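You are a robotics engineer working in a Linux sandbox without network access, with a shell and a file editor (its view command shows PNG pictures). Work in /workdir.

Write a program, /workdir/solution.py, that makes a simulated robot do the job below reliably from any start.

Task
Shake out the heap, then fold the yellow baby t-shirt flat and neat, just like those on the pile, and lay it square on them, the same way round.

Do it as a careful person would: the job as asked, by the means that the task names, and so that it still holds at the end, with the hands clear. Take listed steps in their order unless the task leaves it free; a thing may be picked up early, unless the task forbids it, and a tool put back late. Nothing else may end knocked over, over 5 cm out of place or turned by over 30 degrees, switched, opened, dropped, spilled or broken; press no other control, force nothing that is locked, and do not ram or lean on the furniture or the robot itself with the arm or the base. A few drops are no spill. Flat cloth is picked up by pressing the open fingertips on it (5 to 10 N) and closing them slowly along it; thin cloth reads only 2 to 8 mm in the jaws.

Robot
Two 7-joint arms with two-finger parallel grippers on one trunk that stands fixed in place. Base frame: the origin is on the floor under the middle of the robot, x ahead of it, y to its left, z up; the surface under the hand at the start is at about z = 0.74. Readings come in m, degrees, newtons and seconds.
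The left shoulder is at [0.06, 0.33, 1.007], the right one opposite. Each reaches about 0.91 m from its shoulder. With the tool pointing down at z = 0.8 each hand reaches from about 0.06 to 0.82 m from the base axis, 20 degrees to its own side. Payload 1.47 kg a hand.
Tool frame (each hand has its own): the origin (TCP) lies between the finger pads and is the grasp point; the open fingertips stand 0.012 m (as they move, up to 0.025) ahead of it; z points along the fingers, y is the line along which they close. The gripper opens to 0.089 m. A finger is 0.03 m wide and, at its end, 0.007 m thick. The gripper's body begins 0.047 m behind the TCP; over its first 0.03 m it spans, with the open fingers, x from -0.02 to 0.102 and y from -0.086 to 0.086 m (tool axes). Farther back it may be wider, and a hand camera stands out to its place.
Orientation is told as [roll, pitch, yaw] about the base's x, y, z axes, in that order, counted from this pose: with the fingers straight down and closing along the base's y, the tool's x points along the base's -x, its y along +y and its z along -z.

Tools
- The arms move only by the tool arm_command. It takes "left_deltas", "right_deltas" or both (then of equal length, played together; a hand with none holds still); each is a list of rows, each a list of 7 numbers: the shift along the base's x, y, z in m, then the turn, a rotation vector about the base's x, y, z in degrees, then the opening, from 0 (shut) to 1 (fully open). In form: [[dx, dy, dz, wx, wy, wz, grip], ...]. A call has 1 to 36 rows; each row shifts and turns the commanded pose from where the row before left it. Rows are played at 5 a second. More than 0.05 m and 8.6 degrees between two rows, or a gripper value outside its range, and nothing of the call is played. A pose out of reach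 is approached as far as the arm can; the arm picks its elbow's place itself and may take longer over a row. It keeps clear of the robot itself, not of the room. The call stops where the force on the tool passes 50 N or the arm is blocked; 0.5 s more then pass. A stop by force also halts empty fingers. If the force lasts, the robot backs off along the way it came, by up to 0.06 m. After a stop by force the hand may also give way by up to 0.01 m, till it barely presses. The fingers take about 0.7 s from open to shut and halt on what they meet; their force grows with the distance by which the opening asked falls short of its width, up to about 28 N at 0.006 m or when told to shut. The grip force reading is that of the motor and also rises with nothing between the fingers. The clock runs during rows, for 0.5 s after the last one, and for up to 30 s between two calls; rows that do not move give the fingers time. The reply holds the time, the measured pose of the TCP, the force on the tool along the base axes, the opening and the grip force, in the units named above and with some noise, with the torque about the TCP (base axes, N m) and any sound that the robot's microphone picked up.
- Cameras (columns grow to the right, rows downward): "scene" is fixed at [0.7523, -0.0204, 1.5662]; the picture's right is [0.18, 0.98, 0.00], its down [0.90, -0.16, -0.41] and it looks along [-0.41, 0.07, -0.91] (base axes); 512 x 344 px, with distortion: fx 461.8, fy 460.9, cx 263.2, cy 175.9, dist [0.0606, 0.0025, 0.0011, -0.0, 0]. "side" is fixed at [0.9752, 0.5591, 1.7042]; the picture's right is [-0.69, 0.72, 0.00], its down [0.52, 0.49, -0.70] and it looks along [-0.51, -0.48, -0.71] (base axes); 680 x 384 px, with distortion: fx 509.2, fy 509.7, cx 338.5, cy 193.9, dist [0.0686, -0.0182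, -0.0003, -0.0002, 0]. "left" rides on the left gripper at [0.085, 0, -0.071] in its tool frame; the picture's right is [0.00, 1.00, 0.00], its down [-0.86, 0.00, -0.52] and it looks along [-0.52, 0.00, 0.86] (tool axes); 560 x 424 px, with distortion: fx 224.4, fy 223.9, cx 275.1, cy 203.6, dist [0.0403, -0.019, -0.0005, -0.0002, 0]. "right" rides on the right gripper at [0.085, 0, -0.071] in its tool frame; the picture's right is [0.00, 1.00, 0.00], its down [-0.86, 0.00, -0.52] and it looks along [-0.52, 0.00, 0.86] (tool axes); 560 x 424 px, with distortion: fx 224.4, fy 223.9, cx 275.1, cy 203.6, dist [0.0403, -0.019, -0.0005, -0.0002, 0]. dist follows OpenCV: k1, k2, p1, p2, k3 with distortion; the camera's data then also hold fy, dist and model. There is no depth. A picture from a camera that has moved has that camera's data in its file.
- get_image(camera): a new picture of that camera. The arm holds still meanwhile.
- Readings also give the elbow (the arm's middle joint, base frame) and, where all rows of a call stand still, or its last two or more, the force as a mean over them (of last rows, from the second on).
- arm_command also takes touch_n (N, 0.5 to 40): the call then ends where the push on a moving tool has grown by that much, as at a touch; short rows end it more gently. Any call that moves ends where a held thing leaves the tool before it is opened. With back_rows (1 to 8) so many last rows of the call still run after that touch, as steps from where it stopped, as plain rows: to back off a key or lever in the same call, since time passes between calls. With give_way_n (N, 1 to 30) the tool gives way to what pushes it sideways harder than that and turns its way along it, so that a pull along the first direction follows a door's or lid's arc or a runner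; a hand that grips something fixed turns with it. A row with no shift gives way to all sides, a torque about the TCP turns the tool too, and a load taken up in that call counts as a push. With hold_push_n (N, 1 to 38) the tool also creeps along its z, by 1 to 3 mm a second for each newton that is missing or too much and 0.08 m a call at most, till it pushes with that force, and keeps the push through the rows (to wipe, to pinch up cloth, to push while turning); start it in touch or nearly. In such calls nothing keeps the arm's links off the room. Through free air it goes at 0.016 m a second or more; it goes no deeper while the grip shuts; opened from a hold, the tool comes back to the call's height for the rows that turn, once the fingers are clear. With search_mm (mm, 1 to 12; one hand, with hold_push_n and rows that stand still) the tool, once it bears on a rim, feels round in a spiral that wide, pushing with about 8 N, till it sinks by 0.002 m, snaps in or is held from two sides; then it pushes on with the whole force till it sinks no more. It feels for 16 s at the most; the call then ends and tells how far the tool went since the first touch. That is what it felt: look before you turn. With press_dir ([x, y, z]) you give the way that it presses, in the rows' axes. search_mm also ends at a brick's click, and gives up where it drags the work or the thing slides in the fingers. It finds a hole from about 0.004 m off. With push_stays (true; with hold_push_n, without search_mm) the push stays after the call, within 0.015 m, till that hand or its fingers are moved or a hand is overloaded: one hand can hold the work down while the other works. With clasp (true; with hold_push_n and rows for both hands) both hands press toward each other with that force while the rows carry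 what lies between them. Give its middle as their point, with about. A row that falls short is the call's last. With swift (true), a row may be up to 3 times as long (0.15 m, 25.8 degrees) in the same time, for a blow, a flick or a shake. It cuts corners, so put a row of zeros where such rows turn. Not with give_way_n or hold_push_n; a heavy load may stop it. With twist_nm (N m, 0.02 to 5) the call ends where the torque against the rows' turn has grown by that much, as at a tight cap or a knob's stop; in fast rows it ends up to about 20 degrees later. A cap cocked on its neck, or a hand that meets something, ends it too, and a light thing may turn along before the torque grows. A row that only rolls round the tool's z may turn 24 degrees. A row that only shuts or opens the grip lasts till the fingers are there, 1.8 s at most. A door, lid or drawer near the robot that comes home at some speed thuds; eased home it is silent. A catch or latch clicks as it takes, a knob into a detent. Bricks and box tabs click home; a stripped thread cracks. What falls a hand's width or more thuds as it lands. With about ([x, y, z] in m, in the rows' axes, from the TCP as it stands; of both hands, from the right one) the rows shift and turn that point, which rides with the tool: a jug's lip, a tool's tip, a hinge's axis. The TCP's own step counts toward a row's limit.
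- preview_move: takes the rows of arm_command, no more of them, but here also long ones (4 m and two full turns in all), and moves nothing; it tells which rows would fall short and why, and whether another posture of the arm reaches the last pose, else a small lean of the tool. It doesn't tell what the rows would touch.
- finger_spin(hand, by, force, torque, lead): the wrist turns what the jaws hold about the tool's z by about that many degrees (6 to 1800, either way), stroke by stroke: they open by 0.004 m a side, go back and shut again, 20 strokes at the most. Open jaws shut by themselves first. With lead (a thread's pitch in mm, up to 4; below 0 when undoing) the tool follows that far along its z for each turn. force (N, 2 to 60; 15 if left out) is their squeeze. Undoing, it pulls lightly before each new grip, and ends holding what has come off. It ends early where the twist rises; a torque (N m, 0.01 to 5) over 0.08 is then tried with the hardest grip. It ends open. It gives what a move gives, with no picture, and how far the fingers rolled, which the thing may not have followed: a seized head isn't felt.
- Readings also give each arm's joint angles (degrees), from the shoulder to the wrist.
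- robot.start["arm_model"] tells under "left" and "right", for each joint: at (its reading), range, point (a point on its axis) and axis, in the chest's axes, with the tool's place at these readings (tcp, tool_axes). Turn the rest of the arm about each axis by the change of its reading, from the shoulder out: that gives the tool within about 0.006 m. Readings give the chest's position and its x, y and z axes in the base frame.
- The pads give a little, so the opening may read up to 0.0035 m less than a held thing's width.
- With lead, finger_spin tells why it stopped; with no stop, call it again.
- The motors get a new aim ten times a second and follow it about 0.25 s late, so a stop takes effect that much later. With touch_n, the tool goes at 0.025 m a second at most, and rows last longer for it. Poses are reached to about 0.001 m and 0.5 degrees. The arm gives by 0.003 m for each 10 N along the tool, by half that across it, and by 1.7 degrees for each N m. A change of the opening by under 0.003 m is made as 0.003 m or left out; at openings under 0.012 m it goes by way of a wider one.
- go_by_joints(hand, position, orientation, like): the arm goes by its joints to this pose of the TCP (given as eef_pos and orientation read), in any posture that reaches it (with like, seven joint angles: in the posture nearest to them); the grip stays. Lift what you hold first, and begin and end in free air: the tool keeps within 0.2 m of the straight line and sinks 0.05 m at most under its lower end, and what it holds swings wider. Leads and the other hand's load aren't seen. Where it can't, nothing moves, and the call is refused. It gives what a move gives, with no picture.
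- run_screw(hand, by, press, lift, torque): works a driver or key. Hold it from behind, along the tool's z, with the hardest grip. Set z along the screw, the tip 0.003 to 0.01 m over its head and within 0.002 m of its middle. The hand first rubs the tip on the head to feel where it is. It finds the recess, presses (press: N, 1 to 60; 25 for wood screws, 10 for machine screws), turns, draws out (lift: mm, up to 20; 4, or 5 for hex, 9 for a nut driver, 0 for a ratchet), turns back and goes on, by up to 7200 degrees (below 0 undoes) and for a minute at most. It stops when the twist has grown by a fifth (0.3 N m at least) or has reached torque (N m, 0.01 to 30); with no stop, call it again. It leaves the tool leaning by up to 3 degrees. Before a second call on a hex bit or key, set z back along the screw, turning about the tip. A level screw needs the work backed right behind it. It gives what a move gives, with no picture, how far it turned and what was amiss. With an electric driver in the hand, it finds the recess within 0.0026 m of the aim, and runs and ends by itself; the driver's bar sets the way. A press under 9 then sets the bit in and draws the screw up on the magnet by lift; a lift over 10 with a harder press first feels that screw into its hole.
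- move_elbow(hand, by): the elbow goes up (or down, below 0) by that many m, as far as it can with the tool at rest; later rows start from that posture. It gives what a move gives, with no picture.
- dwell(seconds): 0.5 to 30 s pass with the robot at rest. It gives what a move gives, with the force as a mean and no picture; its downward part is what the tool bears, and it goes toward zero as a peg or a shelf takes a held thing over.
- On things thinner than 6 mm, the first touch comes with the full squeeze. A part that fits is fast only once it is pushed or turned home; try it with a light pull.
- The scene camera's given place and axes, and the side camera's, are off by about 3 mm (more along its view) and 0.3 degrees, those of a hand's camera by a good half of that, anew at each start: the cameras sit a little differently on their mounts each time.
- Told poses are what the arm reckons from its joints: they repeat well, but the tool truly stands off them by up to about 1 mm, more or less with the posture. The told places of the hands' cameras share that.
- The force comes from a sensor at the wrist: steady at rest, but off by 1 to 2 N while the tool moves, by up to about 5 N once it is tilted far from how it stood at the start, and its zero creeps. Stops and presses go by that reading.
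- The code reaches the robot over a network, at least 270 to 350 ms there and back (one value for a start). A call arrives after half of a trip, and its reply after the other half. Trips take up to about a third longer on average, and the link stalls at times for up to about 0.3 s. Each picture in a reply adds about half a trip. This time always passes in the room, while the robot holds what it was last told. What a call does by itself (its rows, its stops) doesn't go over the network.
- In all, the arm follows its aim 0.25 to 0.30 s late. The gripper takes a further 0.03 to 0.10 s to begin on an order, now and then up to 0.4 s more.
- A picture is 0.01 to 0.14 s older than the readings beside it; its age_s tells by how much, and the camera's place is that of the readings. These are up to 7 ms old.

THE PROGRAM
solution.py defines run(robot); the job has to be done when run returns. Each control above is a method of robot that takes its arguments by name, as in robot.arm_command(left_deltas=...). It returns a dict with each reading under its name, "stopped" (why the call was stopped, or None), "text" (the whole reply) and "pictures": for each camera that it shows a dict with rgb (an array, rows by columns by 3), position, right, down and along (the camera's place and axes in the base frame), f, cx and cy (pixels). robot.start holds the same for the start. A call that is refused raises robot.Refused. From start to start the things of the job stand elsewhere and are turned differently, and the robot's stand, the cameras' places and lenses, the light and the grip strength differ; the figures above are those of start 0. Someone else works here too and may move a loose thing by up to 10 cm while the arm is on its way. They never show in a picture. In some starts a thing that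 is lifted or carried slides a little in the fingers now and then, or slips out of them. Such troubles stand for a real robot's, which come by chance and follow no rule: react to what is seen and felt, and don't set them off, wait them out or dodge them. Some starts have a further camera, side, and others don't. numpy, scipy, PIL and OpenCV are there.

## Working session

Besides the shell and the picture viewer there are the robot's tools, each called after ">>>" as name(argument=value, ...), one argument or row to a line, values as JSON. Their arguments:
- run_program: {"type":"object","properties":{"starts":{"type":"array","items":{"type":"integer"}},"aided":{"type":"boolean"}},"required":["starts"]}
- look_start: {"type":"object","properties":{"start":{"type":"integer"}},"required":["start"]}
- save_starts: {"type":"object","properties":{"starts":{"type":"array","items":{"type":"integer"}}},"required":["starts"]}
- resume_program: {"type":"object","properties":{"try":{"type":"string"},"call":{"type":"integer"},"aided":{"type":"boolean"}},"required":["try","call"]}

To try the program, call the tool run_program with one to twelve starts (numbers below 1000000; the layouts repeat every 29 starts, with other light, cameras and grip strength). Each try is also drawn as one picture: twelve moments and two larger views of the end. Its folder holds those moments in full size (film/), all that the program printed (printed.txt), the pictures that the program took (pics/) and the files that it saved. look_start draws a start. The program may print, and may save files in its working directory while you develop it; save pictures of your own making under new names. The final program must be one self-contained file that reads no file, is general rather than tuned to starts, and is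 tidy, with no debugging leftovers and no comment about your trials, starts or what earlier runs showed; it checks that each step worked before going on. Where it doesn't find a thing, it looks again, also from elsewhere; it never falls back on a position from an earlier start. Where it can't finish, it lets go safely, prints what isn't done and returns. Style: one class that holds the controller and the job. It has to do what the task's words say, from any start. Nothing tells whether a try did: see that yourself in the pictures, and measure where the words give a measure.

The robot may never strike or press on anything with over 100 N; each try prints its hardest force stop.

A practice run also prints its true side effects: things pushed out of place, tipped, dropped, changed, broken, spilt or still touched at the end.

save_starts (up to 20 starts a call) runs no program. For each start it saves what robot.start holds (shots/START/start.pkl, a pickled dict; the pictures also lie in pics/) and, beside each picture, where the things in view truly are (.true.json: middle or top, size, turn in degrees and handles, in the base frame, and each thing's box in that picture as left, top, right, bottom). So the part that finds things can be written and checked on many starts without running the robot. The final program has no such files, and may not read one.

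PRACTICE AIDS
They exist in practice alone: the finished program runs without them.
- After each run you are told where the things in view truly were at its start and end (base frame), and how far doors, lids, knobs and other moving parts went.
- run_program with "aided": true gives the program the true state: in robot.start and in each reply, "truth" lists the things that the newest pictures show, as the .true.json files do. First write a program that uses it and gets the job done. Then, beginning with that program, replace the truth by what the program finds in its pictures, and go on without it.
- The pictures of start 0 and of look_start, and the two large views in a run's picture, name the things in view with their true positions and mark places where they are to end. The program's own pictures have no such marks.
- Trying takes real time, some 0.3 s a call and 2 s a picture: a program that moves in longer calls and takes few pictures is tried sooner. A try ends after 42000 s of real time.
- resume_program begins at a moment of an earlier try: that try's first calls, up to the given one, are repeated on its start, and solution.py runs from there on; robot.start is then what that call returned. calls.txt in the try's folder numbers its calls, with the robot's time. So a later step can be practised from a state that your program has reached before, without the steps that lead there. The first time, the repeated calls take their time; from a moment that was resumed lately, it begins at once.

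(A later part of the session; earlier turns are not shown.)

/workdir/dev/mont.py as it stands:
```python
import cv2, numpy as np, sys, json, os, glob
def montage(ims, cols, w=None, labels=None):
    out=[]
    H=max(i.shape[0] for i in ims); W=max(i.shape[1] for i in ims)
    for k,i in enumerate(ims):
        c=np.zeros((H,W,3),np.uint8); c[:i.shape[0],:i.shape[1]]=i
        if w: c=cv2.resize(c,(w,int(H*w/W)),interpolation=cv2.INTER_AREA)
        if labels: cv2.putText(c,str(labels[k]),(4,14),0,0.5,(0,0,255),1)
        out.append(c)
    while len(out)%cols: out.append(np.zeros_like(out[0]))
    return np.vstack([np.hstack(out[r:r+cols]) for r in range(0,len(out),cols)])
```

```bash
cd /workdir; sed -n 760,1090p dev/core.py
```

```text
                        for rest, height, askew in ((0.5, 0.15, 0.9), (0.15, 0.30, 0.45), (0, 0.42, 0))], step=0.06)
        width = self.pull_taut(0.25)
        self.shake(way)
        start, end = middle - 0.18 * way, middle + 0.15 * way
        places = [(aloft + share * (start - aloft), 0.42 - 0.05 * share, facing + share * (last - facing), 0)
                  for share in (0.25, 0.5, 0.75, 1)]
        places += [(start, 0.345, last, 0), (start + 0.16 * way, 0.16, last, 0), (end - 0.03 * way, 0.03, last, -25), (end, 0.014, last, -25)]
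        self.move_both([self.hold_edge(place, TABLE_Z + height, heading, slant, width, near)[0]
                        for place, height, heading, slant in places])
        self.release(SIDE, 0.03, 0.015 * way)

    def pair(self, first, second):
        """Give each of two grasps to the hand on its side."""
        if (first[0] - second[0]) @ self.left_of(self.ahead) < 0:
            first, second = second, first
        return {"left": first, "right": second}

    def pick_up(self, shirt, turn):
        """Pinch an outer end of the heap; if none shows beside the board, the shirt lies on the pile."""
        if shirt is None:
            self.pinch({"right": (self.pile[:2] + 0.03 * self.heading(turn), self.ahead, 0.055)}, PILE_Z + 0.02)
            hand = "right"
        else:
            points = GRID[shirt]
            outermost = points[np.linalg.norm(points - points.mean(axis=0), axis=1).argmax()]
            tips = [self.tip(shirt, self.heading(self.angle(outermost - points.mean(axis=0)) + turn + more))
                    for more in range(0, 360, 45)]
            grasp = max(tips, key=lambda tip: min(*self.room(tip[0]), 0.035))
            hand = self.nearer_hand(grasp[0])
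            self.pinch({hand: grasp})
        self.move({hand: [dict(by=[0, 0, 0.12], tilt="reach")]})

    def shake_out(self, passes):
        """Pass the shirt from hand to hand by its farthest end, which leads to its two cuffs."""
        hand, = self.holding
        for to_go in reversed(range(passes)):
            self.hang_and_trail(hand)
            self.take_far_end(OTHER[hand], 0.3 if to_go else 0.1)
            if to_go:
                self.release([hand], 0.07)
            hand = OTHER[hand]

    def find_cuffs(self, shirt):
        """A shirt spread by a cuff and a corner of its hem may show its other cuff: grasps on the two cuffs, or None."""
        across = self.left_of(self.ahead)
        ends = [self.tip(shirt, self.unit(across * side - 0.4 * self.ahead)) for side in (1, -1)]
        rim, bluntness = self.rim(shirt)
        detour = sum(np.linalg.norm(rim - end[0], axis=1) for end in ends)
        free = self.grasp_at(shirt, rim[(detour + 0.5 * rim @ self.ahead - 0.3 * bluntness).argmax()])
        distances = [np.linalg.norm(end[0] - free[0]) for end in ends]
        if min(distances) < 0.08 or max(distances) < 0.27:
            return None
        return self.pair(free, ends[np.argmax(distances)])

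    def shows_lines(self, view, field, frame):
        """Whether thin dark lines cross the middle of the shirt."""
        strip = self.on_shirt(frame, np.stack(np.mgrid[0.05:0.27:CELL, -0.024:0.024:CELL], axis=-1))
        light = self.sample(view["light"], strip)
        lines = (ndimage.grey_closing(light, 5) - light) * (self.sample(field, strip) < -0.006)
        return np.median(lines.max(axis=0)) > 0.06

    def read_shirt(self, shirt, view):
        """Fit the flat shirt to what is seen: its frame, how far its outline is off, and whether it lies face up.
        If its top has flopped over, a shirt that lies face up shows its lettering or its nape, but no flower."""
        field = self.distance_field(shirt)
        frame, hem = self.fit_hem(field)
        parts = [np.array(part) * [1, side] for part in ([SEAM_TOP, COLLAR, NAPE], [(0.17, ARMPIT[1]), HEM, (0, 0)]) for side in (1, -1)]

        def misfits(frame, count=4):
            return np.concatenate([self.misfit(field, frame, part) for part in parts[:count]])

        if abs(misfits(frame, 2)).mean() < 0.015:
            frame = optimize.least_squares(misfits, frame, loss="soft_l1", f_scale=0.003, x_scale=[0.01, 0.01, 3]).x
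        frame[2] %= 360
        neck, flower = abs(misfits(frame, 2)).mean(), (view["pink"] & shirt).sum() * CELL ** 2
        face_up = flower > 1e-4 if neck < 0.04 else flower < 3e-4 and self.shows_lines(view, field, frame)
        corners = self.on_shirt(frame, [(u, v * side) for u, v in (HEM, SEAM_TOP) for side in (1, -1)])
        return dict(shirt=shirt, frame=frame, face_up=face_up, hem=hem, neck=neck, body=abs(misfits(frame)).mean(),
                    corners=self.sample(field, corners).max())

    def next_step(self, seen, steps):
        """What to do with the shirt as it lies, after the steps taken since it was last a heap."""
        heading, lays = seen["frame"][2], steps.count("hem") + steps.count("turn")
        flat = seen["body"] < 0.0045 and seen["neck"] < 0.007 and not seen["face_up"] and 180 < heading < 290
        if flat and (lays >= 3 or (seen["corners"] < 0.012 and steps[-1:] != ["turn"])):
            return "fold"
        hem_at_hand = 130 < heading < 290 and lays < (4 if seen["neck"] < 0.02 else 2)
        if hem_at_hand and seen["hem"] < (0.006 if seen["neck"] < 0.02 else 0.0045):
            return "turn" if seen["face_up"] else "hem"
        return "cuffs" if steps == ["heap"] and self.find_cuffs(seen["shirt"]) else "heap"

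    def lay_flat(self):
        """Work on the shirt until it lies flat and face down; returns its reading."""
        steps = []
        for attempt in range(30):
            if self.state["time"] > TIME_LIMIT:
                break
            shirt, view = self.find_shirt()
            if shirt is None and not self.carried:
                raise RuntimeError("the shirt was not found")
            seen = None if shirt is None else self.read_shirt(shirt, view)
            step = "heap" if shirt is None else self.next_step(seen, steps)
            if step == "fold":
                return seen
            try:
                if step == "heap":
                    steps = []
                    self.pick_up(shirt, 70 * attempt)
                    self.shake_out(3 if attempt else 2)
                    self.spread()
                steps.append(step)
                if step == "cuffs":
                    self.pinch(self.find_cuffs(shirt))
                    self.spread()
                if step in ("hem", "turn"):
                    self.lay_by_hem(seen)
            except RuntimeError as mishap:
                self.let_go(mishap)
        raise RuntimeError("the shirt could not be laid flat")

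    def let_go(self, reason):
        """After a mishap: put whatever is still held down on the free part of the table, and clear the hands."""
        print("Starting over:", reason)
        held = [hand for hand in self.holding if self.state[hand + "_finger_gap"] > HELD_GAP and self.position(hand)[2] > 0.80]
        keeper = min(held, key=lambda hand: np.linalg.norm(self.position(hand)[:2] - self.spot), default=None)
        self.holding = set()
        for hand in SIDE:
            with contextlib.suppress(RuntimeError, self.robot.Refused):
                if hand != keeper:
                    self.move({hand: [dict(grip=0.5, rows=3), dict(by=[0, 0, 0.07 * (self.position(hand)[2] < 0.95)])]})
        with contextlib.suppress(RuntimeError, self.robot.Refused):
            if keeper:
                self.holding = {keeper}
                self.travel({keeper: [dict(at=[*self.spot, TABLE_Z + 0.42], tilt="reach")], OTHER[keeper]: self.parking(OTHER[keeper])})
                self.move({keeper: [dict(at=[*self.spot, TABLE_Z + 0.10], tilt="reach")]})
                self.release([keeper], 0.06)
        self.holding = set()

    # ----------------------------------------------------------------- folding

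    def pinch_side(self, seen, side):
        """Pinch the hem corner and the cuff of one side; returns the shirt coordinates of what each hand holds."""
        up = self.heading(seen["frame"][2])
        points = self.in_frame(seen["frame"], GRID[seen["shirt"]]) * [1, side]
        sleeve, hem = points[points[:, 0] > CUFF_LOW[0] + 0.02], points[abs(points[:, 0] - 0.02) < 0.012]
        if len(sleeve) == 0 or len(hem) == 0:
            raise RuntimeError("the shirt has shifted")
        cuff = sleeve[sleeve[:, 1] > sleeve[:, 1].max() - 0.02]
        edges = {"left": (0.02, hem[:, 1].max() - 0.007, -up, 0.036),
                 "right": (cuff[:, 0].mean(), cuff[:, 1].max() - 0.012, up, 0.045)}
        self.pinch({hand: (self.on_shirt(seen["frame"], (u, v * side)), camera_side, gap)
                    for hand, (u, v, camera_side, gap) in edges.items()}, drift=-side * self.left_of(up))
        return {hand: np.array([u, v - gap / 2]) for hand, (u, v, _, gap) in edges.items()}

    def swing_over(self, landings, top, slant):
        """Carry pinched edges in an arc to their landing points."""
        ways = {}
        for hand, landing in landings.items():
            start, first_tilt = self.fingertips(hand), self.pose(hand)[4:6]
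            travel = landing - start[:2]
            end = np.array([*landing, top])
            tilt = self.slanted(hand, end, travel, slant)
            ways[hand] = []
            for share in np.linspace(0, 1, 9)[1:]:
                tips = start + (end - start) * (1 - np.cos(np.pi * share)) / 2
                tips[2] += max(0.4 * np.linalg.norm(travel), 0.02) * np.sin(np.pi * share)
                ways[hand].append(dict(tips=tips, tilt=first_tilt + (tilt - first_tilt) * share))
        self.move(ways, step=0.03)

    def fold_side(self, seen, side, line):
        """Fold one side and its sleeve in over the back, at a distance from the shirt's middle and a little less at the hem.
        The sleeve is held on to, and drawn in further, until the fold is seen to lie on its line."""
        frame, held = seen["frame"], self.pinch_side(seen, side)
        inwards = -side * self.left_of(self.heading(frame[2]))
        lines = {"left": line - 0.011, "right": line + 0.008}
        self.swing_over({hand: self.on_shirt(frame, (u, (2 * lines[hand] - v) * side)) for hand, (u, v) in held.items()},
                        CLOTH_Z + 0.012, 45)
        self.release(["left"], 0.025, 0.02 * inwards)
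        for _ in range(2):
            picture = self.look("left", self.on_shirt(frame, (0.07, 0.11 * side)), 0.30, -side * inwards)
            view = self.top_view(picture, TABLE_Z + 0.006)
            points = self.in_frame(frame, GRID[view["cloth"] & (self.room(GRID)[1] > 0)]) * [1, side]
            excess = np.median(self.side_edges(points[points[:, 1] < 0.2], 0.20, 0.285)[1]) - line
            if excess < 0.004:
                break
            pull = inwards * min(excess, 0.025)
            tips = self.fingertips("right")
            self.move({"right": [dict(tips=point, tilt=self.slanted("right", point, inwards, 45), rows=2)
                                 for point in (tips + [*pull, 0.008], tips + [*(2 * pull), 0])]})
        self.release(["right"], 0.025, 0.02 * inwards)

    def fold_in_half(self, frame, hem_middle, top_middle, width):
        """Fold the hem up to the shoulders, a hand on each of its corners."""
        up, heading, width = self.heading(frame[2]), frame[2] + 180, max(width - 0.032, 0.126)
        start, landing = self.on_shirt(frame, [(0.02, hem_middle), (0.3, top_middle)])
        plans = []
        for near in SIDE:
            grasps = self.edge_grasps(start - 0.014 * up, up, width, 0.04, near)
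            arc = [self.hold_edge(start + (landing - start) * (1 - np.cos(np.pi * share)) / 2,
                                  CLOTH_Z + 0.018 * share + 0.11 * np.sin(np.pi * share), heading, 35 * share, width, near)
                   for share in np.linspace(0, 1, 9)[1:]]
            plans.append((self.plan_pinch(grasps, either_way=False)[0] + arc[-1][1], grasps, [point for point, _ in arc]))
        _, grasps, arc = min(plans, key=lambda plan: plan[0])
        self.pinch(grasps, CLOTH_Z + 0.004, up, either_way=False)
        self.move_both(arc, step=0.03)
        self.release(SIDE, 0.025, 0.015 * up)

    def look_at_fold(self, frame, middle, height):
        """The cloth as it lies after a fold: its mask, and its points in shirt coordinates."""
        near = self.on_shirt(frame, (middle, 0))
        shirt = self.shirt_in(self.top_view(self.look(self.nearer_hand(near), near, 0.38), TABLE_Z + height))
        if shirt is None:
            raise RuntimeError("the shirt is not where it was folded")
        return shirt, self.in_frame(frame, GRID[shirt])

    @staticmethod
    def side_edges(points, first, last):
        """Where the right and the left edge lie, at places along the shirt."""
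        slices = [points[abs(points[:, 0] - u) < 0.004, 1] for u in np.arange(first, last, 0.01)]
        if min(map(len, slices)) == 0:
            raise RuntimeError("the shirt has bunched up")
        return np.array([(v.min(), v.max()) for v in slices]).T

    def fold(self, seen):
        """Fold the sides in and the hem up; returns the folded edge's middle, the way to the collar and the width."""
        frame, line = seen["frame"], 0.081
        for side in (-1, 1):
            self.fold_side(seen, side, line)
            seen["shirt"], points = self.look_at_fold(frame, MIDDLE[0], 0.006)
            right, left = self.side_edges(points, 0.025, 0.285)
            wanted = np.linspace(0.072, 0.081, len(left))
            if abs((left if side > 0 else -right) - wanted).max() > 0.022:
                raise RuntimeError("a side is not folded straight")
            line = np.clip(0.162 + np.median(right[-9:]), 0.077, 0.085)
        if abs(left - right - 2 * wanted).max() > 0.024:
            raise RuntimeError("the shirt is not folded to its width")
        self.fold_in_half(frame, (left[0] + right[0]) / 2, (left[-1] + right[-1]) / 2, left[0] - right[0])
        _, points = self.look_at_fold(frame, 0.245, 0.012)
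        low, high = np.percentile(points, [0.5, 99.5], axis=0)
        if abs(high - low - PACKET).max() > 0.024 or len(points) * CELL ** 2 < 0.8 * np.prod(high - low):
            raise RuntimeError("the folded shirt is not square")
        right, left = np.median(self.side_edges(points, low[0] + 0.02, low[0] + 0.05), axis=1) + [0.015, -0.015]
        corners = self.on_shirt(frame, [(points[abs(points[:, 1] - v) < 0.006, 0].min(), v) for v in (right, left)])
        return corners.mean(axis=0), self.left_of(self.unit(corners[0] - corners[1])), left - right

    # ---------------------------------------------------------------- stacking

    def over_pile(self):
        """The places (middle, height, heading, slant) of the folded edge that draw the hanging packet onto the pile."""
        way = self.heading(self.pile[2])
        end = self.pile[:2] - 0.062 * way
        slant = np.interp(end[0], [0.32, 0.46], [15, 40])
        return [(end + ahead * way, PILE_Z + height, self.pile[2], slant * share)
                for ahead, height, share in ((0.15, 0.19, 0), (0.15, 0.155, 0), (0.11, 0.12, 0.2), (0.06, 0.07, 0.5),
                                             (0.02, 0.035, 0.9), (0, 0.02, 1))]

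    def carry_to_pile(self, fold, up, width):
        """Pinch the corners of the folded edge, let the packet hang, and draw it face up onto the pile."""
        self.follow_pile(self.look("right", self.pile[:2], 0.42))
        heading = self.pile[2] + (self.angle(-up) - self.pile[2] + 180) % 360 - 180
        width = max(width, 0.13)
        self.pinch(self.edge_grasps(fold + 0.012 * up, up, width, 0.05), CLOTH_Z + 0.008, 0.5 * up, either_way=False)
        self.carried = True
        over, height = self.over_pile()[0][:2]
        way = [(fold + ahead * up, TABLE_Z + rise, heading + turned * (self.pile[2] - heading), 0)
               for ahead, rise, turned in ((0.05, 0.09, 0.03), (0.11, 0.16, 0.13), (0.14, 0.23, 0.33))]
        way += [(way[-1][0] * (1 - share) + over * share, height, np.interp(share, [0, 0.7], [way[-1][2], self.pile[2]]), 0)
                for share in np.linspace(0, 1, 7)[1:]]
        self.move_both([self.hold_edge(*place, width)[0] for place in way], step=0.03)
        self.follow_pile(self.picture("right"), 0.015)
        self.move_both([self.hold_edge(*place, width)[0] for place in self.over_pile()], step=0.02)
        self.release(SIDE, 0.03, -0.03 * self.heading(self.pile[2]))

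    def pat_down(self, place=-0.06):
        """Press the folded edge flat with the open fingertips."""
        point, way = self.on_shirt(self.pile, (place, 0)), self.heading(self.pile[2])
        above = dict(tips=np.array([*point, PILE_Z + 0.055]), yaw=self.yaw_for("right", point, way), tilt=(0, 0), grip=1.0)
        self.travel({"right": [above], "left": self.parking("left")})
        self.move({"right": [dict(by=[0, 0, -0.06])]}, touch_n=4.0)
        self.move({"right": [above]})

    def flaw_in_stack(self):
        """What is wrong with the shirt on the pile, if anything."""
        picture = self.look("right", self.pile[:2], 0.42)
        self.follow_pile(picture)
        view = self.top_view(picture, PILE_Z + 0.015)
        on_board = self.room(GRID)[1] < 0
        stack = max(self.blobs(view["cloth"], 0.01), key=lambda blob: (blob & on_board).sum(), default=None)
        flowers = None if stack is None else self.find_print(view, stack)
        if flowers is None:
            return "the shirt's front does not show on the pile"
        points, pink = self.in_frame(self.pile, GRID[stack]), self.in_frame(self.pile, flowers[0])
        beyond = abs(np.percentile(points, [0.3, 99.7], axis=0)) - PACKET / 2
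        askew = (self.angle(flowers[1]) - self.pile[2] - FLOWER_SLOPE + 180) % 360 - 180
        self.verdict = beyond, pink - FLOWER, askew
        if beyond.mean() < -0.007:
            return "the shirt does not cover the pile"
        if abs(beyond).max() > 0.018 or abs(pink - FLOWER).max() > 0.02 or abs(askew) > 11:
            return "the shirt does not lie square on the pile"
        right, left = self.side_edges(points, -0.06, 0.061)
        back, _ = self.side_edges(points[:, ::-1], -0.05, 0.051)
        self.verdict += ([edge.max() - np.median(edge) for edge in (-right, left, -back)],)
        if max(edge.max() - np.median(edge) for edge in (-right, left, -back)) > 0.011:
            return "a part of the folded shirt sticks out"
        return None

    # --------------------------------------------------------------------- job

    def run(self):
        undone = "the shirt is not laid flat, folded or on the pile"
        for _ in range(6):
            try:
                if self.spot is None:
                    self.survey()
                undone = "the shirt is not folded or on the pile"
                self.carry_to_pile(*self.fold(self.lay_flat()))
                self.pat_down()
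                undone = self.flaw_in_stack()
                if undone is None or self.state["time"] > TIME_LIMIT - TIME_TO_REDO:
                    break
                print("Starting over:", undone)
            except (RuntimeError, self.robot.Refused) as mishap:
                self.let_go(mishap)
        with contextlib.suppress(RuntimeError, self.robot.Refused):
            self.travel({hand: self.parking(hand) for hand in SIDE})
        print("Not done: " + undone if undone else "The shirt lies folded on the pile.")
```

```bash
cd /workdir; cat dev/hooks.py dev/exp.py dev/mk.sh dev/ed.py dev/seq.py dev/endq.py dev/show.py
```

```text
# ======================= development hooks =======================
import time, pickle, traceback, os, json
WALL=8400
class Watchdog(Exception): pass
class Logged:
    def __init__(s, robot):
        s._r=robot; s.start=robot.start; s.Refused=robot.Refused; s.t0=time.time(); s.n=0; s.f=open('log.txt','a'); s.truth=robot.start.get('truth'); s.job=None
    def say(s,*a): print(*a,file=s.f,flush=True)
    def __getattr__(s,name):
        def call(**kw):
            if time.time()-s.t0>WALL or s.n>520: raise Watchdog()
            r=getattr(s._r,name)(**kw); s.n+=1
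            if r.get('truth'): s.truth=r['truth']
            who='/'.join(f.name for f in traceback.extract_stack()[-5:-1] if f.name not in('move','move_both','run','<module>','call'))
            if name=='get_image':
                y=[t for t in (r.get('truth') or []) if t['name'].startswith('yellow')]
                s.say('[%d] pic'%s.n,kw['camera'],*([{k:y[0].get(k) for k in('centre','own_corners','neck','lies_open','top_z')}] if y else []))
            elif 'time' in r:
                s.say('[%d] %s w%.0f t%.1f'%(s.n,who,time.time()-s.t0,r['time']),
                  *['%s %s %s F%s g%.4f j%s'%(h[0].upper(),np.round(r[h+'_eef_pos'],3).tolist(),np.round(r[h+'_orientation']).astype(int).tolist(),r[h+'_wrist_force'],r[h+'_finger_gap'],[round(r[h+'_joint angles'][i]) for i in(0,2,4,6)]) for h in SIDE])
                for l in r['text'].split('\n'):
                    if not any(l.startswith(k) for k in('time','left_','right_','chest','left joints','right joints')) and 'as much as was asked' not in l: s.say('    !',l)
            return r
        return call
class Dev(ShirtFolder):
    def __init__(s,robot):
        robot=Logged(robot)
        if 'time' not in robot.start: robot.start=robot.dwell(seconds=0.5)
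        super().__init__(robot); s.say=robot.say; s.last=None
    def look(s,*a,**k):
        s.last=super().look(*a,**k); return s.last
    def snap(s,cam='side'):
        if cam in s.robot._r.start.get('pictures',{}) or True:
            try: return s.robot.get_image(camera=cam)['pictures'][cam]
            except Exception as e: s.say('no picture',e)
    def draw(s,tag,lines=(),points=(),mask=None,centre=None,half=0.27,z=CLOTH_Z,pic=None):
        res=0.001; c=s.spot if centre is None else centre; pic=pic or s.last
        n=int(2*half/res); g=np.stack(np.mgrid[:n,:n],-1)*-res+c+half
        u,v=s.pixels(pic,np.dstack([g,np.full((n,n),z)]))
        im=cv2.remap(np.ascontiguousarray(pic['rgb'][:,:,::-1]),u.astype(np.float32),v.astype(np.float32),cv2.INTER_CUBIC)
        px=lambda p:np.round((c+half-np.asarray(p))/res)[...,::-1].astype(np.int32)
        if mask is not None:
            for q in px(GRID[mask&~ndimage.binary_erosion(mask)]): cv2.circle(im,tuple(map(int,q)),0,(0,200,0))
        for l in lines: cv2.polylines(im,[px(l)],False,(255,0,0),1)
        for nrm,off in s.edges: cv2.polylines(im,[px([nrm*off+s.left_of(nrm)*k for k in(-2,2)])],False,(255,255,0),1)
        if s.board is not None: cv2.polylines(im,[px(s.board)],True,(255,255,0),1)
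        for q in points: cv2.circle(im,tuple(map(int,px(q))),4,(0,0,255),1)
        cv2.putText(im,tag,(4,n-8),0,0.5,(0,0,0),1)
        cv2.imwrite('v%03d_%s.jpg'%(s.robot.n,tag.split()[0]),im)
    def outline(s,frame):
        h=np.array([HEM,ARMPIT,CUFF_LOW,CUFF_TOP,SEAM_TOP,COLLAR,NAPE]); return s.on_shirt(frame,np.vstack([h,h[::-1]*[1,-1],h[:1]]))
    def read_shirt(s,shirt,view):
        r=super().read_shirt(shirt,view)
        t='read h%.1f b%.1f n%.1f up%d'%(r['hem']*1e3,r['body']*1e3,r['neck']*1e3,r['face_up'])
        s.say('   ',t,r['frame'].round(3).tolist()); s.draw(t,[s.outline(r['frame'])],mask=shirt); return r
    def pinch(s,grasps,*a,**k):
        s.say('    pinch',{h:[np.round(x,3).tolist() for x in g if x is not None] for h,g in grasps.items()})
        s.draw('pinch',[[g[0]+s.left_of(g[1])*g[2]*k/2 for k in(-1,1)] for g in grasps.values() if g[1] is not None],[g[0] for g in grasps.values()])
        return super().pinch(grasps,*a,**k)
    def next_step(s,seen,steps):
        r=super().next_step(seen,steps); s.say('    STEP',r,'t%.0f'%s.state['time']); return r
    def let_go(s,reason):
        s.say('    LETGO',reason,'@','/'.join(f.name for f in traceback.extract_tb(reason.__traceback__))); return super().let_go(reason)
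    def survey(s):
        super().survey()
        t=[t for t in (s.robot._r.start.get('truth') or []) if t['name'].startswith('folded')]
        s.say('    survey pile',s.pile.round(3),'true',[(x['centre'],x['yaw']+90) for x in t if x['centre'][2]>.77],'spot',s.spot.round(3),'edges',[(round(s.angle(n)),round(o,3)) for n,o in s.edges])
        s.save()
    def save(s):
        pickle.dump({k:getattr(s,k) for k in('edges','board','spot','ahead','pile')},open('survey.pkl','wb'))
    def load(s,run):
        s.__dict__.update(pickle.load(open('/workdir/runs/%s/survey.pkl'%run,'rb'))); s.save()
    def show(s,tag,p=None,h=0.33,z=0.752,half=0.2):
        p=s.spot if p is None else p
        pic=s.look(s.nearer_hand(p),p,h); s.draw(tag,centre=p,half=half,z=z); return pic
    def shot(s,tag,cam):
        p=s.snap(cam)
        if p is not None: cv2.imwrite('v%03d_%s_%s.jpg'%(s.robot.n,tag,cam),p['rgb'][:,:,::-1])
    def oblique(s,tag,p,z=0.76,side=None):
        hand=s.nearer_hand(p); d=s.unit(p-SHOULDER[hand][:2]) if side is None else side
        tilt=s.lean(d,75); yaw=s.yaw_for(hand,p,d)
        tilt=s.lean(-d,25); yaw=s.yaw_for(hand,p,d)
        at=np.array([*(p+0.17*d),z+0.135])-s.axes(yaw,tilt)@CAMERA_AT
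        at[2]=max(at[2],z+0.075)
        s.move({hand:[dict(at=at,yaw=yaw,tilt=tilt,grip=1.0),{}]},step=0.1); s.shot(tag,hand)
        s.move({hand:[dict(by=[0,0,0.08])]})
class Dev2(Dev):
    def look_at_fold(s,frame,middle,height):
        shirt,pts=super().look_at_fold(frame,middle,height)
        lo,hi=np.percentile(pts,[0.5,99.5],axis=0)
        s.draw('fold',centre=s.on_shirt(frame,(middle,0)),half=0.22,z=TABLE_Z+height)
        s.say('    fold u',lo[0].round(3),hi[0].round(3),'size',(hi-lo).round(3),'fill %.2f'%(len(pts)*CELL**2/np.prod(hi-lo)),'widths',[np.round([pts[abs(pts[:,0]-u)<.004,1].min(),pts[abs(pts[:,0]-u)<.004,1].max()],3).tolist() for u in np.linspace(lo[0]+.02,hi[0]-.04,4)])
        return shirt,pts
    def locate_board(s,p):
        fit,f=super().locate_board(p); s.say('    board fit %.2f'%fit,(f-s.pile).round(3))
        if s.holding: cv2.imwrite('v%03d_hang.jpg'%s.robot.n,p['rgb'][:,:,::-1])
        return fit,f
    def flaw_in_stack(s,real=True):
        s.verdict=[]; r=super().flaw_in_stack()
        s.say('    verdict',*[np.round(np.array(x)*(1 if k==2 else 1e3)).astype(int).tolist() for k,x in enumerate(s.verdict)],r)
        s.draw('end' if real else 'mid',[s.on_shirt(s.pile,np.array([[1,1],[1,-1],[-1,-1],[-1,1]])*PACKET/2)],centre=s.pile[:2],half=0.14,z=PILE_Z+0.015)
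        s.say('    truth',[t for t in s.robot.truth or [] if t['name'].startswith('yellow')])
        if real and s.redo: s.redo-=1; return r or 'forced'
        return r
    def pat_down(s):
        for place in (-0.065,-0.04,0.015):
            s.flaw_in_stack(False); super().pat_down(place)
def run(robot):
    j=Dev2(robot); n=int(os.getcwd().split('start')[-1].split('_')[0].split('/')[0])
    j.redo=int(n in(30,35,44))
    try: j.run()
    except Exception as e:
        j.say(traceback.format_exc()); print('ERR',repr(e))
cd /workdir; cat dev/core.py dev/hooks.py dev/${1:-exp}.py > solution.py; python3 -m py_compile solution.py && date
import re
class Ed:
    def __init__(s,f='/workdir/dev/core.py'): s.f=f; s.s=open(f).read()
    def span(s,name):
        m=re.search(r'(    @staticmethod\n)?    def %s\('%name,s.s); assert m,name
        n=re.compile(r'\n\n(    @staticmethod|    def |    # ---|\ndef )|\Z').search(s.s,m.end()); return m.start(),n.start()
    def put(s,name,text): a,b=s.span(name); s.s=s.s[:a]+text.strip('\n')+s.s[b:]
    def drop(s,name): a,b=s.span(name); s.s=s.s[:a]+s.s[b+2:]
    def get(s,name): a,b=s.span(name); return s.s[a:b]
    def after(s,name,text): a,b=s.span(name); s.s=s.s[:b]+'\n\n'+text.strip('\n')+s.s[b:]
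    def sub(s,a,b): assert s.s.count(a)==1,(a,s.s.count(a)); s.s=s.s.replace(a,b)
    def save(s): open(s.f,'w').write(s.s)
import sys,glob,cv2,os,re
sys.path.insert(0,'/workdir/dev')
from mont import montage
ims=[];names=[]; R=int(sys.argv[3]) if len(sys.argv)>3 else 3
for n in sys.argv[2].split(','):
    d=f'/workdir/runs/{sys.argv[1]}_start{n}'
    F=sorted(glob.glob(d+'/v*_fold.jpg'))[:3]
    fs=[f for f in sorted(glob.glob(d+'/v*_read.jpg')) if f<F[0]][-R:]
    fs=fs[:1]*(R-len(fs))+fs+F[1:]
    fs+=fs[-1:]*(R+2-len(fs))
    ims+=[cv2.resize(cv2.imread(f),(400,400))[40:] for f in fs]; names+=[n+' '+os.path.basename(f) for f in fs]
cv2.imwrite('/workdir/viz/a.jpg',montage(ims,int(sys.argv[4]) if len(sys.argv)>4 else R+2,int(sys.argv[5]) if len(sys.argv)>5 else 380,names),[1,88])
import sys,glob,re,ast,pickle,numpy as np
def fr(f,p):
    a=np.radians(f[2]); R=np.array([[np.cos(a),np.sin(a)],[-np.sin(a),np.cos(a)]]); p=np.array(p); return np.c_[(p[:,:2]-f[:2])@R.T,p[:,2]-.789]*1e3
for d in sorted(glob.glob('/workdir/runs/%s'%sys.argv[1])):
    L=open(d+'/log.txt').read().split('\n'); pile=pickle.load(open(d+'/survey.pkl','rb'))['pile']
    print(d.split('start')[-1],*[':'.join(l.split()[1:3]) for l in L if 'STEP' in l or 'LETGO' in l])
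    for a,l in zip(L,L[1:]):
        if l.startswith('    truth [{'):
            t=ast.literal_eval(l[10:])[0]; c=fr(pile,t['corners']); c=c[np.argsort(c[:,0])]; b=c[:2][np.argsort(c[:2,1])]; f=c[2:][np.argsort(c[2:,1])]
            print('   top %d mid(%d,%d,%d) neck(%d,%d)'%(round((t['top_z']-.789)*1e3),*fr(pile,[t['centre']])[0].round(),*fr(pile,[t['neck']])[0,:2]),'back',*['(%d,%d,%d)'%tuple(x) for x in b],'front',*['(%d,%d)'%tuple(x[:2]) for x in f],a[12:].replace(', ',',')[:70])
import sys; sys.path.insert(0,'/workdir/dev')
from mont import *
# show.py run cols width pattern...
run=sys.argv[1]; cols=int(sys.argv[2]); w=int(sys.argv[3])
fs=[]
for r in run.split(','):
  for d in sorted(glob.glob(f'/workdir/runs/{r}')):
    for pat in sys.argv[4:] or ['pics/*']:
        fs+=[f for f in sorted(glob.glob(f'{d}/{pat}')) if f[-4:] in('.png','.jpg') and '/000_' not in f]
cv2.imwrite('/workdir/viz/a.jpg',montage([cv2.imread(f) for f in fs],cols,w or None,[f.split('/')[3].split('start')[-1]+' '+os.path.basename(f)[:-4] for f in fs]),[1,88])
print(len(fs))
```

```bash
cd /workdir; python3 dev/endq.py '024_*' | cut -c1-230; python3 dev/show.py '024_start39' 4 450 'v*read.jpg' 'v*fold.jpg' 'v*end.jpg'; grep -h "read h" runs/024_start39/log.txt
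```

```text
30 heap:t10 cuffs:t102 hem:t143 fold:t178 cuffs:t431 heap:t462
   top 38 mid(-5,-1,16) neck(92,-2) back (-74,-64,1) (-75,64,25) front (75,-87) (88,74) [[-1,1],[2,-5]] [6,4] 1 [4,3,3] None
   top 34 mid(-6,0,15) neck(92,-2) back (-87,-63,21) (-79,64,21) front (75,-87) (87,75) [[3,1],[1,-5]] [5,5] -1 [4,2,1] None
   top 33 mid(-6,0,15) neck(91,-1) back (-86,-64,21) (-80,64,21) front (75,-87) (86,76) [[4,1],[0,-4]] [3,3] 0 [4,2,1] None
   top 34 mid(-8,-1,13) neck(93,-2) back (-89,-65,22) (-82,65,22) front (75,-86) (87,77) [[4,0],[3,-4]] [4,4] -1 [5,3,1] None
32 heap:t11 cuffs:t98 turn:t130 hem:t166 fold:t206
   top 37 mid(-3,-1,16) neck(89,0) back (-75,-71,31) (-72,77,17) front (79,-86) (82,74) [[-7,1],[3,6]] [9,3] -1 [6,4,1] None
   top 37 mid(-3,-1,15) neck(89,0) back (-80,-69,27) (-76,75,11) front (79,-86) (82,74) [[-5,1],[4,6]] [9,3] 0 [6,6,1] None
   top 36 mid(-4,0,14) neck(88,0) back (-80,-69,26) (-77,75,11) front (79,-86) (82,74) [[-4,2],[4,6]] [7,2] -1 [5,4,1] None
   top 30 mid(-4,0,13) neck(91,0) back (-80,-68,27) (-77,75,11) front (79,-86) (82,75) [[-4,1],[4,7]] [8,4] 2 [6,5,1] None
34 heap:t13 turn:t95 hem:t131 fold:t167
   top 40 mid(-16,1,17) neck(74,10) back (-77,-74,22) (-84,67,27) front (70,-66) (68,70) [[3,-8],[-10,7]] [-11,9] 7 [3,5,1] None
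   top 39 mid(-16,1,16) neck(74,8) back (-78,-76,16) (-88,67,20) front (69,-67) (68,69) [[4,-8],[-10,7]] [-11,9] 9 [1,3,1] None
   top 38 mid(-17,0,15) neck(72,6) back (-80,-76,15) (-91,67,19) front (66,-69) (69,67) [[5,-8],[-12,7]] [-15,9] 5 [1,3,1] None
   top 31 mid(-16,1,13) neck(78,9) back (-80,-76,15) (-92,68,17) front (71,-67) (70,70) [[6,-8],[-7,8]] [-14,9] 9 [1,3,2] None
35 heap:t12 cuffs:t96 turn:t132 hem:t169 fold:t204 cuffs:t456 turn:t492 hem:t527 fold:t562
   top 40 mid(-10,-1,16) neck(81,1) back (-76,-69,17) (-76,76,29) front (73,-91) (77,69) [[-3,8],[-3,-1]] [0,4] -1 [6,5,2] None
   top 39 mid(-10,-1,15) neck(81,1) back (-76,-72,4) (-80,75,25) front (73,-91) (77,69) [[-1,7],[-3,0]] [0,6] -1 [5,4,3] None
   top 37 mid(-10,-1,15) neck(81,1) back (-76,-72,4) (-82,74,16) front (72,-90) (77,70) [[1,7],[-4,0]] [-2,6] -1 [5,4,3] None
   top 31 mid(-10,-1,13) neck(87,2) back (-76,-72,4) (-84,75,15) front (73,-91) (81,71) [[1,7],[1,0]] [0,6] 0 [5,3,3] None
37 heap:t14 turn:t96 hem:t132 fold:t163
   top 40 mid(-18,4,16) neck(83,12) back (-87,-66,23) (-84,70,19) front (63,-81) (87,59) [[3,0],[-2,8]] [-3,12] 6 [3,7,2] None
   top 39 mid(-18,4,15) neck(83,12) back (-89,-68,12) (-86,70,15) front (63,-81) (87,59) [[5,0],[-3,9]] [-5,12] 7 [2,6,2] None
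   top 35 mid(-19,3,14) neck(81,11) back (-91,-67,10) (-87,70,14) front (62,-82) (87,57) [[5,1],[-4,9]] [-7,11] 4 [3,5,3] None
   top 34 mid(-19,3,13) neck(83,12) back (-91,-67,10) (-88,71,12) front (63,-82) (87,59) [[6,1],[-2,10]] [-7,11] 4 [2,5,4] None
38 heap:t11 turn:t98 hem:t134 hem:t174 fold:t213 cuffs:t474 heap:t508
   top 40 mid(-25,-1,16) neck(65,-3) back (-91,-77,29) (-86,71,23) front (48,-79) (50,72) [[10,3],[-12,-1]] [-21,0] 2 the shirt does not lie square on the pile
   top 36 mid(-26,0,14) neck(65,-3) back (-97,-77,20) (-92,72,13) front (49,-80) (50,72) [[10,3],[-11,-1]] [-23,-2] 4 the shirt does not lie square on the pile
   top 32 mid(-27,-1,13) neck(65,-3) back (-99,-77,16) (-93,72,12) front (49,-80) (51,71) [[11,4],[-11,-1]] [-25,-1] 2 the shirt does not lie square on the pile
   top 32 mid(-27,-1,12) neck(66,-3) back (-99,-77,16) (-94,72,11) front (51,-80) (51,71) [[11,5],[-11,-1]] [-25,-1] 2 the shirt does not lie square on the pile
39 heap:t11 turn:t97 turn:t136 turn:t176 fold:t212
   top 37 mid(-19,2,15) neck(87,-1) back (-88,-73,27) (-87,83,21) front (68,-87) (81,66) [[8,2],[-2,2]] [-2,-1] -2 [3,1,2] None
   top 34 mid(-19,2,14) neck(87,-1) back (-91,-74,21) (-90,84,10) front (68,-87) (80,66) [[9,2],[-3,1]] [-4,-1] -2 [2,3,1] None
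   top 32 mid(-20,2,13) neck(87,-1) back (-91,-74,20) (-91,83,8) front (68,-87) (80,66) [[9,2],[-2,0]] [-3,-1] -2 [3,3,1] None
   top 32 mid(-19,2,12) neck(88,-1) back (-92,-74,19) (-91,83,8) front (69,-87) (81,67) [[9,2],[0,0]] [-1,-1] 1 [2,2,1] None
42 heap:t12 cuffs:t94 heap:t126 turn:t245 hem:t287 fold:t325
   top 41 mid(-17,2,16) neck(78,2) back (-87,-74,24) (-83,73,15) front (58,-78) (73,70) [[4,-6],[-9,-5]] [-8,3] 1 [3,1,3] None
   top 38 mid(-17,2,15) neck(78,3) back (-88,-75,15) (-84,74,9) front (58,-77) (73,70) [[4,-6],[-9,-4]] [-10,3] 1 [3,2,2] None
   top 36 mid(-18,2,14) neck(79,4) back (-88,-75,15) (-85,75,7) front (60,-78) (72,70) [[5,-6],[-9,-3]] [-10,5] 5 [2,3,2] None
   top 31 mid(-17,2,13) neck(80,3) back (-88,-75,15) (-85,75,7) front (61,-80) (68,79) [[5,-5],[-7,-1]] [-12,6] 0 [3,1,2] None
44 heap:t10 cuffs:t103 hem:t137 fold:t175 heap:t440
   top 36 mid(-6,1,15) neck(91,5) back (-77,-68,16) (-75,78,22) front (86,-71) (81,80) [[-2,-2],[3,6]] [7,7] 4 [6,1,1] None
   top 34 mid(-6,1,14) neck(91,5) back (-81,-71,11) (-76,79,17) front (86,-71) (81,80) [[1,-3],[3,6]] [7,7] 4 [7,1,1] None
   top 33 mid(-6,1,14) neck(91,5) back (-81,-71,11) (-77,79,16) front (85,-71) (81,80) [[1,-3],[2,7]] [5,9] 1 [7,1,2] None
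   top 31 mid(-6,1,12) neck(93,6) back (-80,-72,11) (-77,80,16) front (88,-71) (81,82) [[1,-2],[5,8]] [7,9] 5 [7,1,2] None
45 heap:t13 turn:t98 hem:t136 hem:t170 fold:t202 cuffs:t462 heap:t499
   top 34 mid(-23,4,14) neck(61,13) back (-88,-74,26) (-79,77,24) front (51,-71) (60,67) [[8,-7],[-13,5]] [-26,11] 1 the shirt does not lie square on the pile
   top 33 mid(-24,4,13) neck(61,13) back (-91,-75,17) (-86,79,18) front (51,-71) (60,67) [[9,-8],[-13,5]] [-26,9] 1 the shirt does not lie square on the pile
   top 32 mid(-24,4,13) neck(61,12) back (-92,-75,17) (-86,80,18) front (51,-72) (60,67) [[9,-8],[-12,5]] [-26,9] 2 the shirt does not lie square on the pile
   top 32 mid(-24,4,12) neck(61,12) back (-92,-75,17) (-87,80,17) front (50,-72) (60,65) [[10,-7],[-13,5]] [-26,9] 4 the shirt does not lie square on the pile
46 heap:t13 cuffs:t99 turn:t134 hem:t172 fold:t209
   top 39 mid(-15,-1,16) neck(77,0) back (-84,-70,29) (-84,71,18) front (74,-69) (63,74) [[4,-1],[-9,2]] [-5,-1] 0 [1,5,2] None
   top 39 mid(-15,-1,15) neck(77,0) back (-89,-71,8) (-89,72,11) front (74,-69) (63,74) [[7,-2],[-9,2]] [-5,1] 1 [2,5,1] None
   top 39 mid(-16,-1,14) neck(77,0) back (-90,-72,7) (-89,72,11) front (74,-69) (62,73) [[7,-2],[-9,2]] [-7,0] 0 [2,6,1] None
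   top 35 mid(-15,-1,13) neck(81,-3) back (-90,-72,6) (-89,72,11) front (76,-72) (79,58) [[7,-1],[-5,1]] [-7,0] 1 [2,4,1] None
47 heap:t13 turn:t100 hem:t141 hem:t176 fold:t218 the:trailing heap:t433 the:hands heap:t481 the:trailing heap:t525
   top 41 mid(-24,0,16) neck(59,0) back (-90,-72,23) (-80,78,28) front (48,-84) (65,48) [[7,2],[-11,6]] [-29,4] 4 the shirt does not lie square on the pile
   top 36 mid(-25,0,14) neck(59,0) back (-93,-74,15) (-84,78,23) front (49,-85) (66,47) [[9,3],[-11,6]] [-31,3] 5 the shirt does not lie square on the pile
   top 35 mid(-25,0,14) neck(58,0) back (-94,-74,15) (-87,78,22) front (49,-85) (28,82) [[10,3],[-11,6]] [-31,3] 5 the shirt does not lie square on the pile
   top 33 mid(-25,0,13) neck(61,0) back (-94,-74,15) (-87,78,22) front (46,-85) (67,46) [[10,4],[-11,5]] [-31,3] 6 the shirt does not lie square on the pile
9
    read h26.3 b66.6 n157.4 up1 [0.621, 0.007, 135.6]
    read h3.4 b31.8 n102.1 up1 [0.636, -0.01, 183.373]
    read h3.5 b8.6 n21.1 up1 [0.525, 0.185, 277.263]
    read h4.0 b6.3 n9.1 up1 [0.731, 0.077, 202.777]
    read h3.3 b2.8 n2.5 up0 [0.524, 0.19, 271.97]
```

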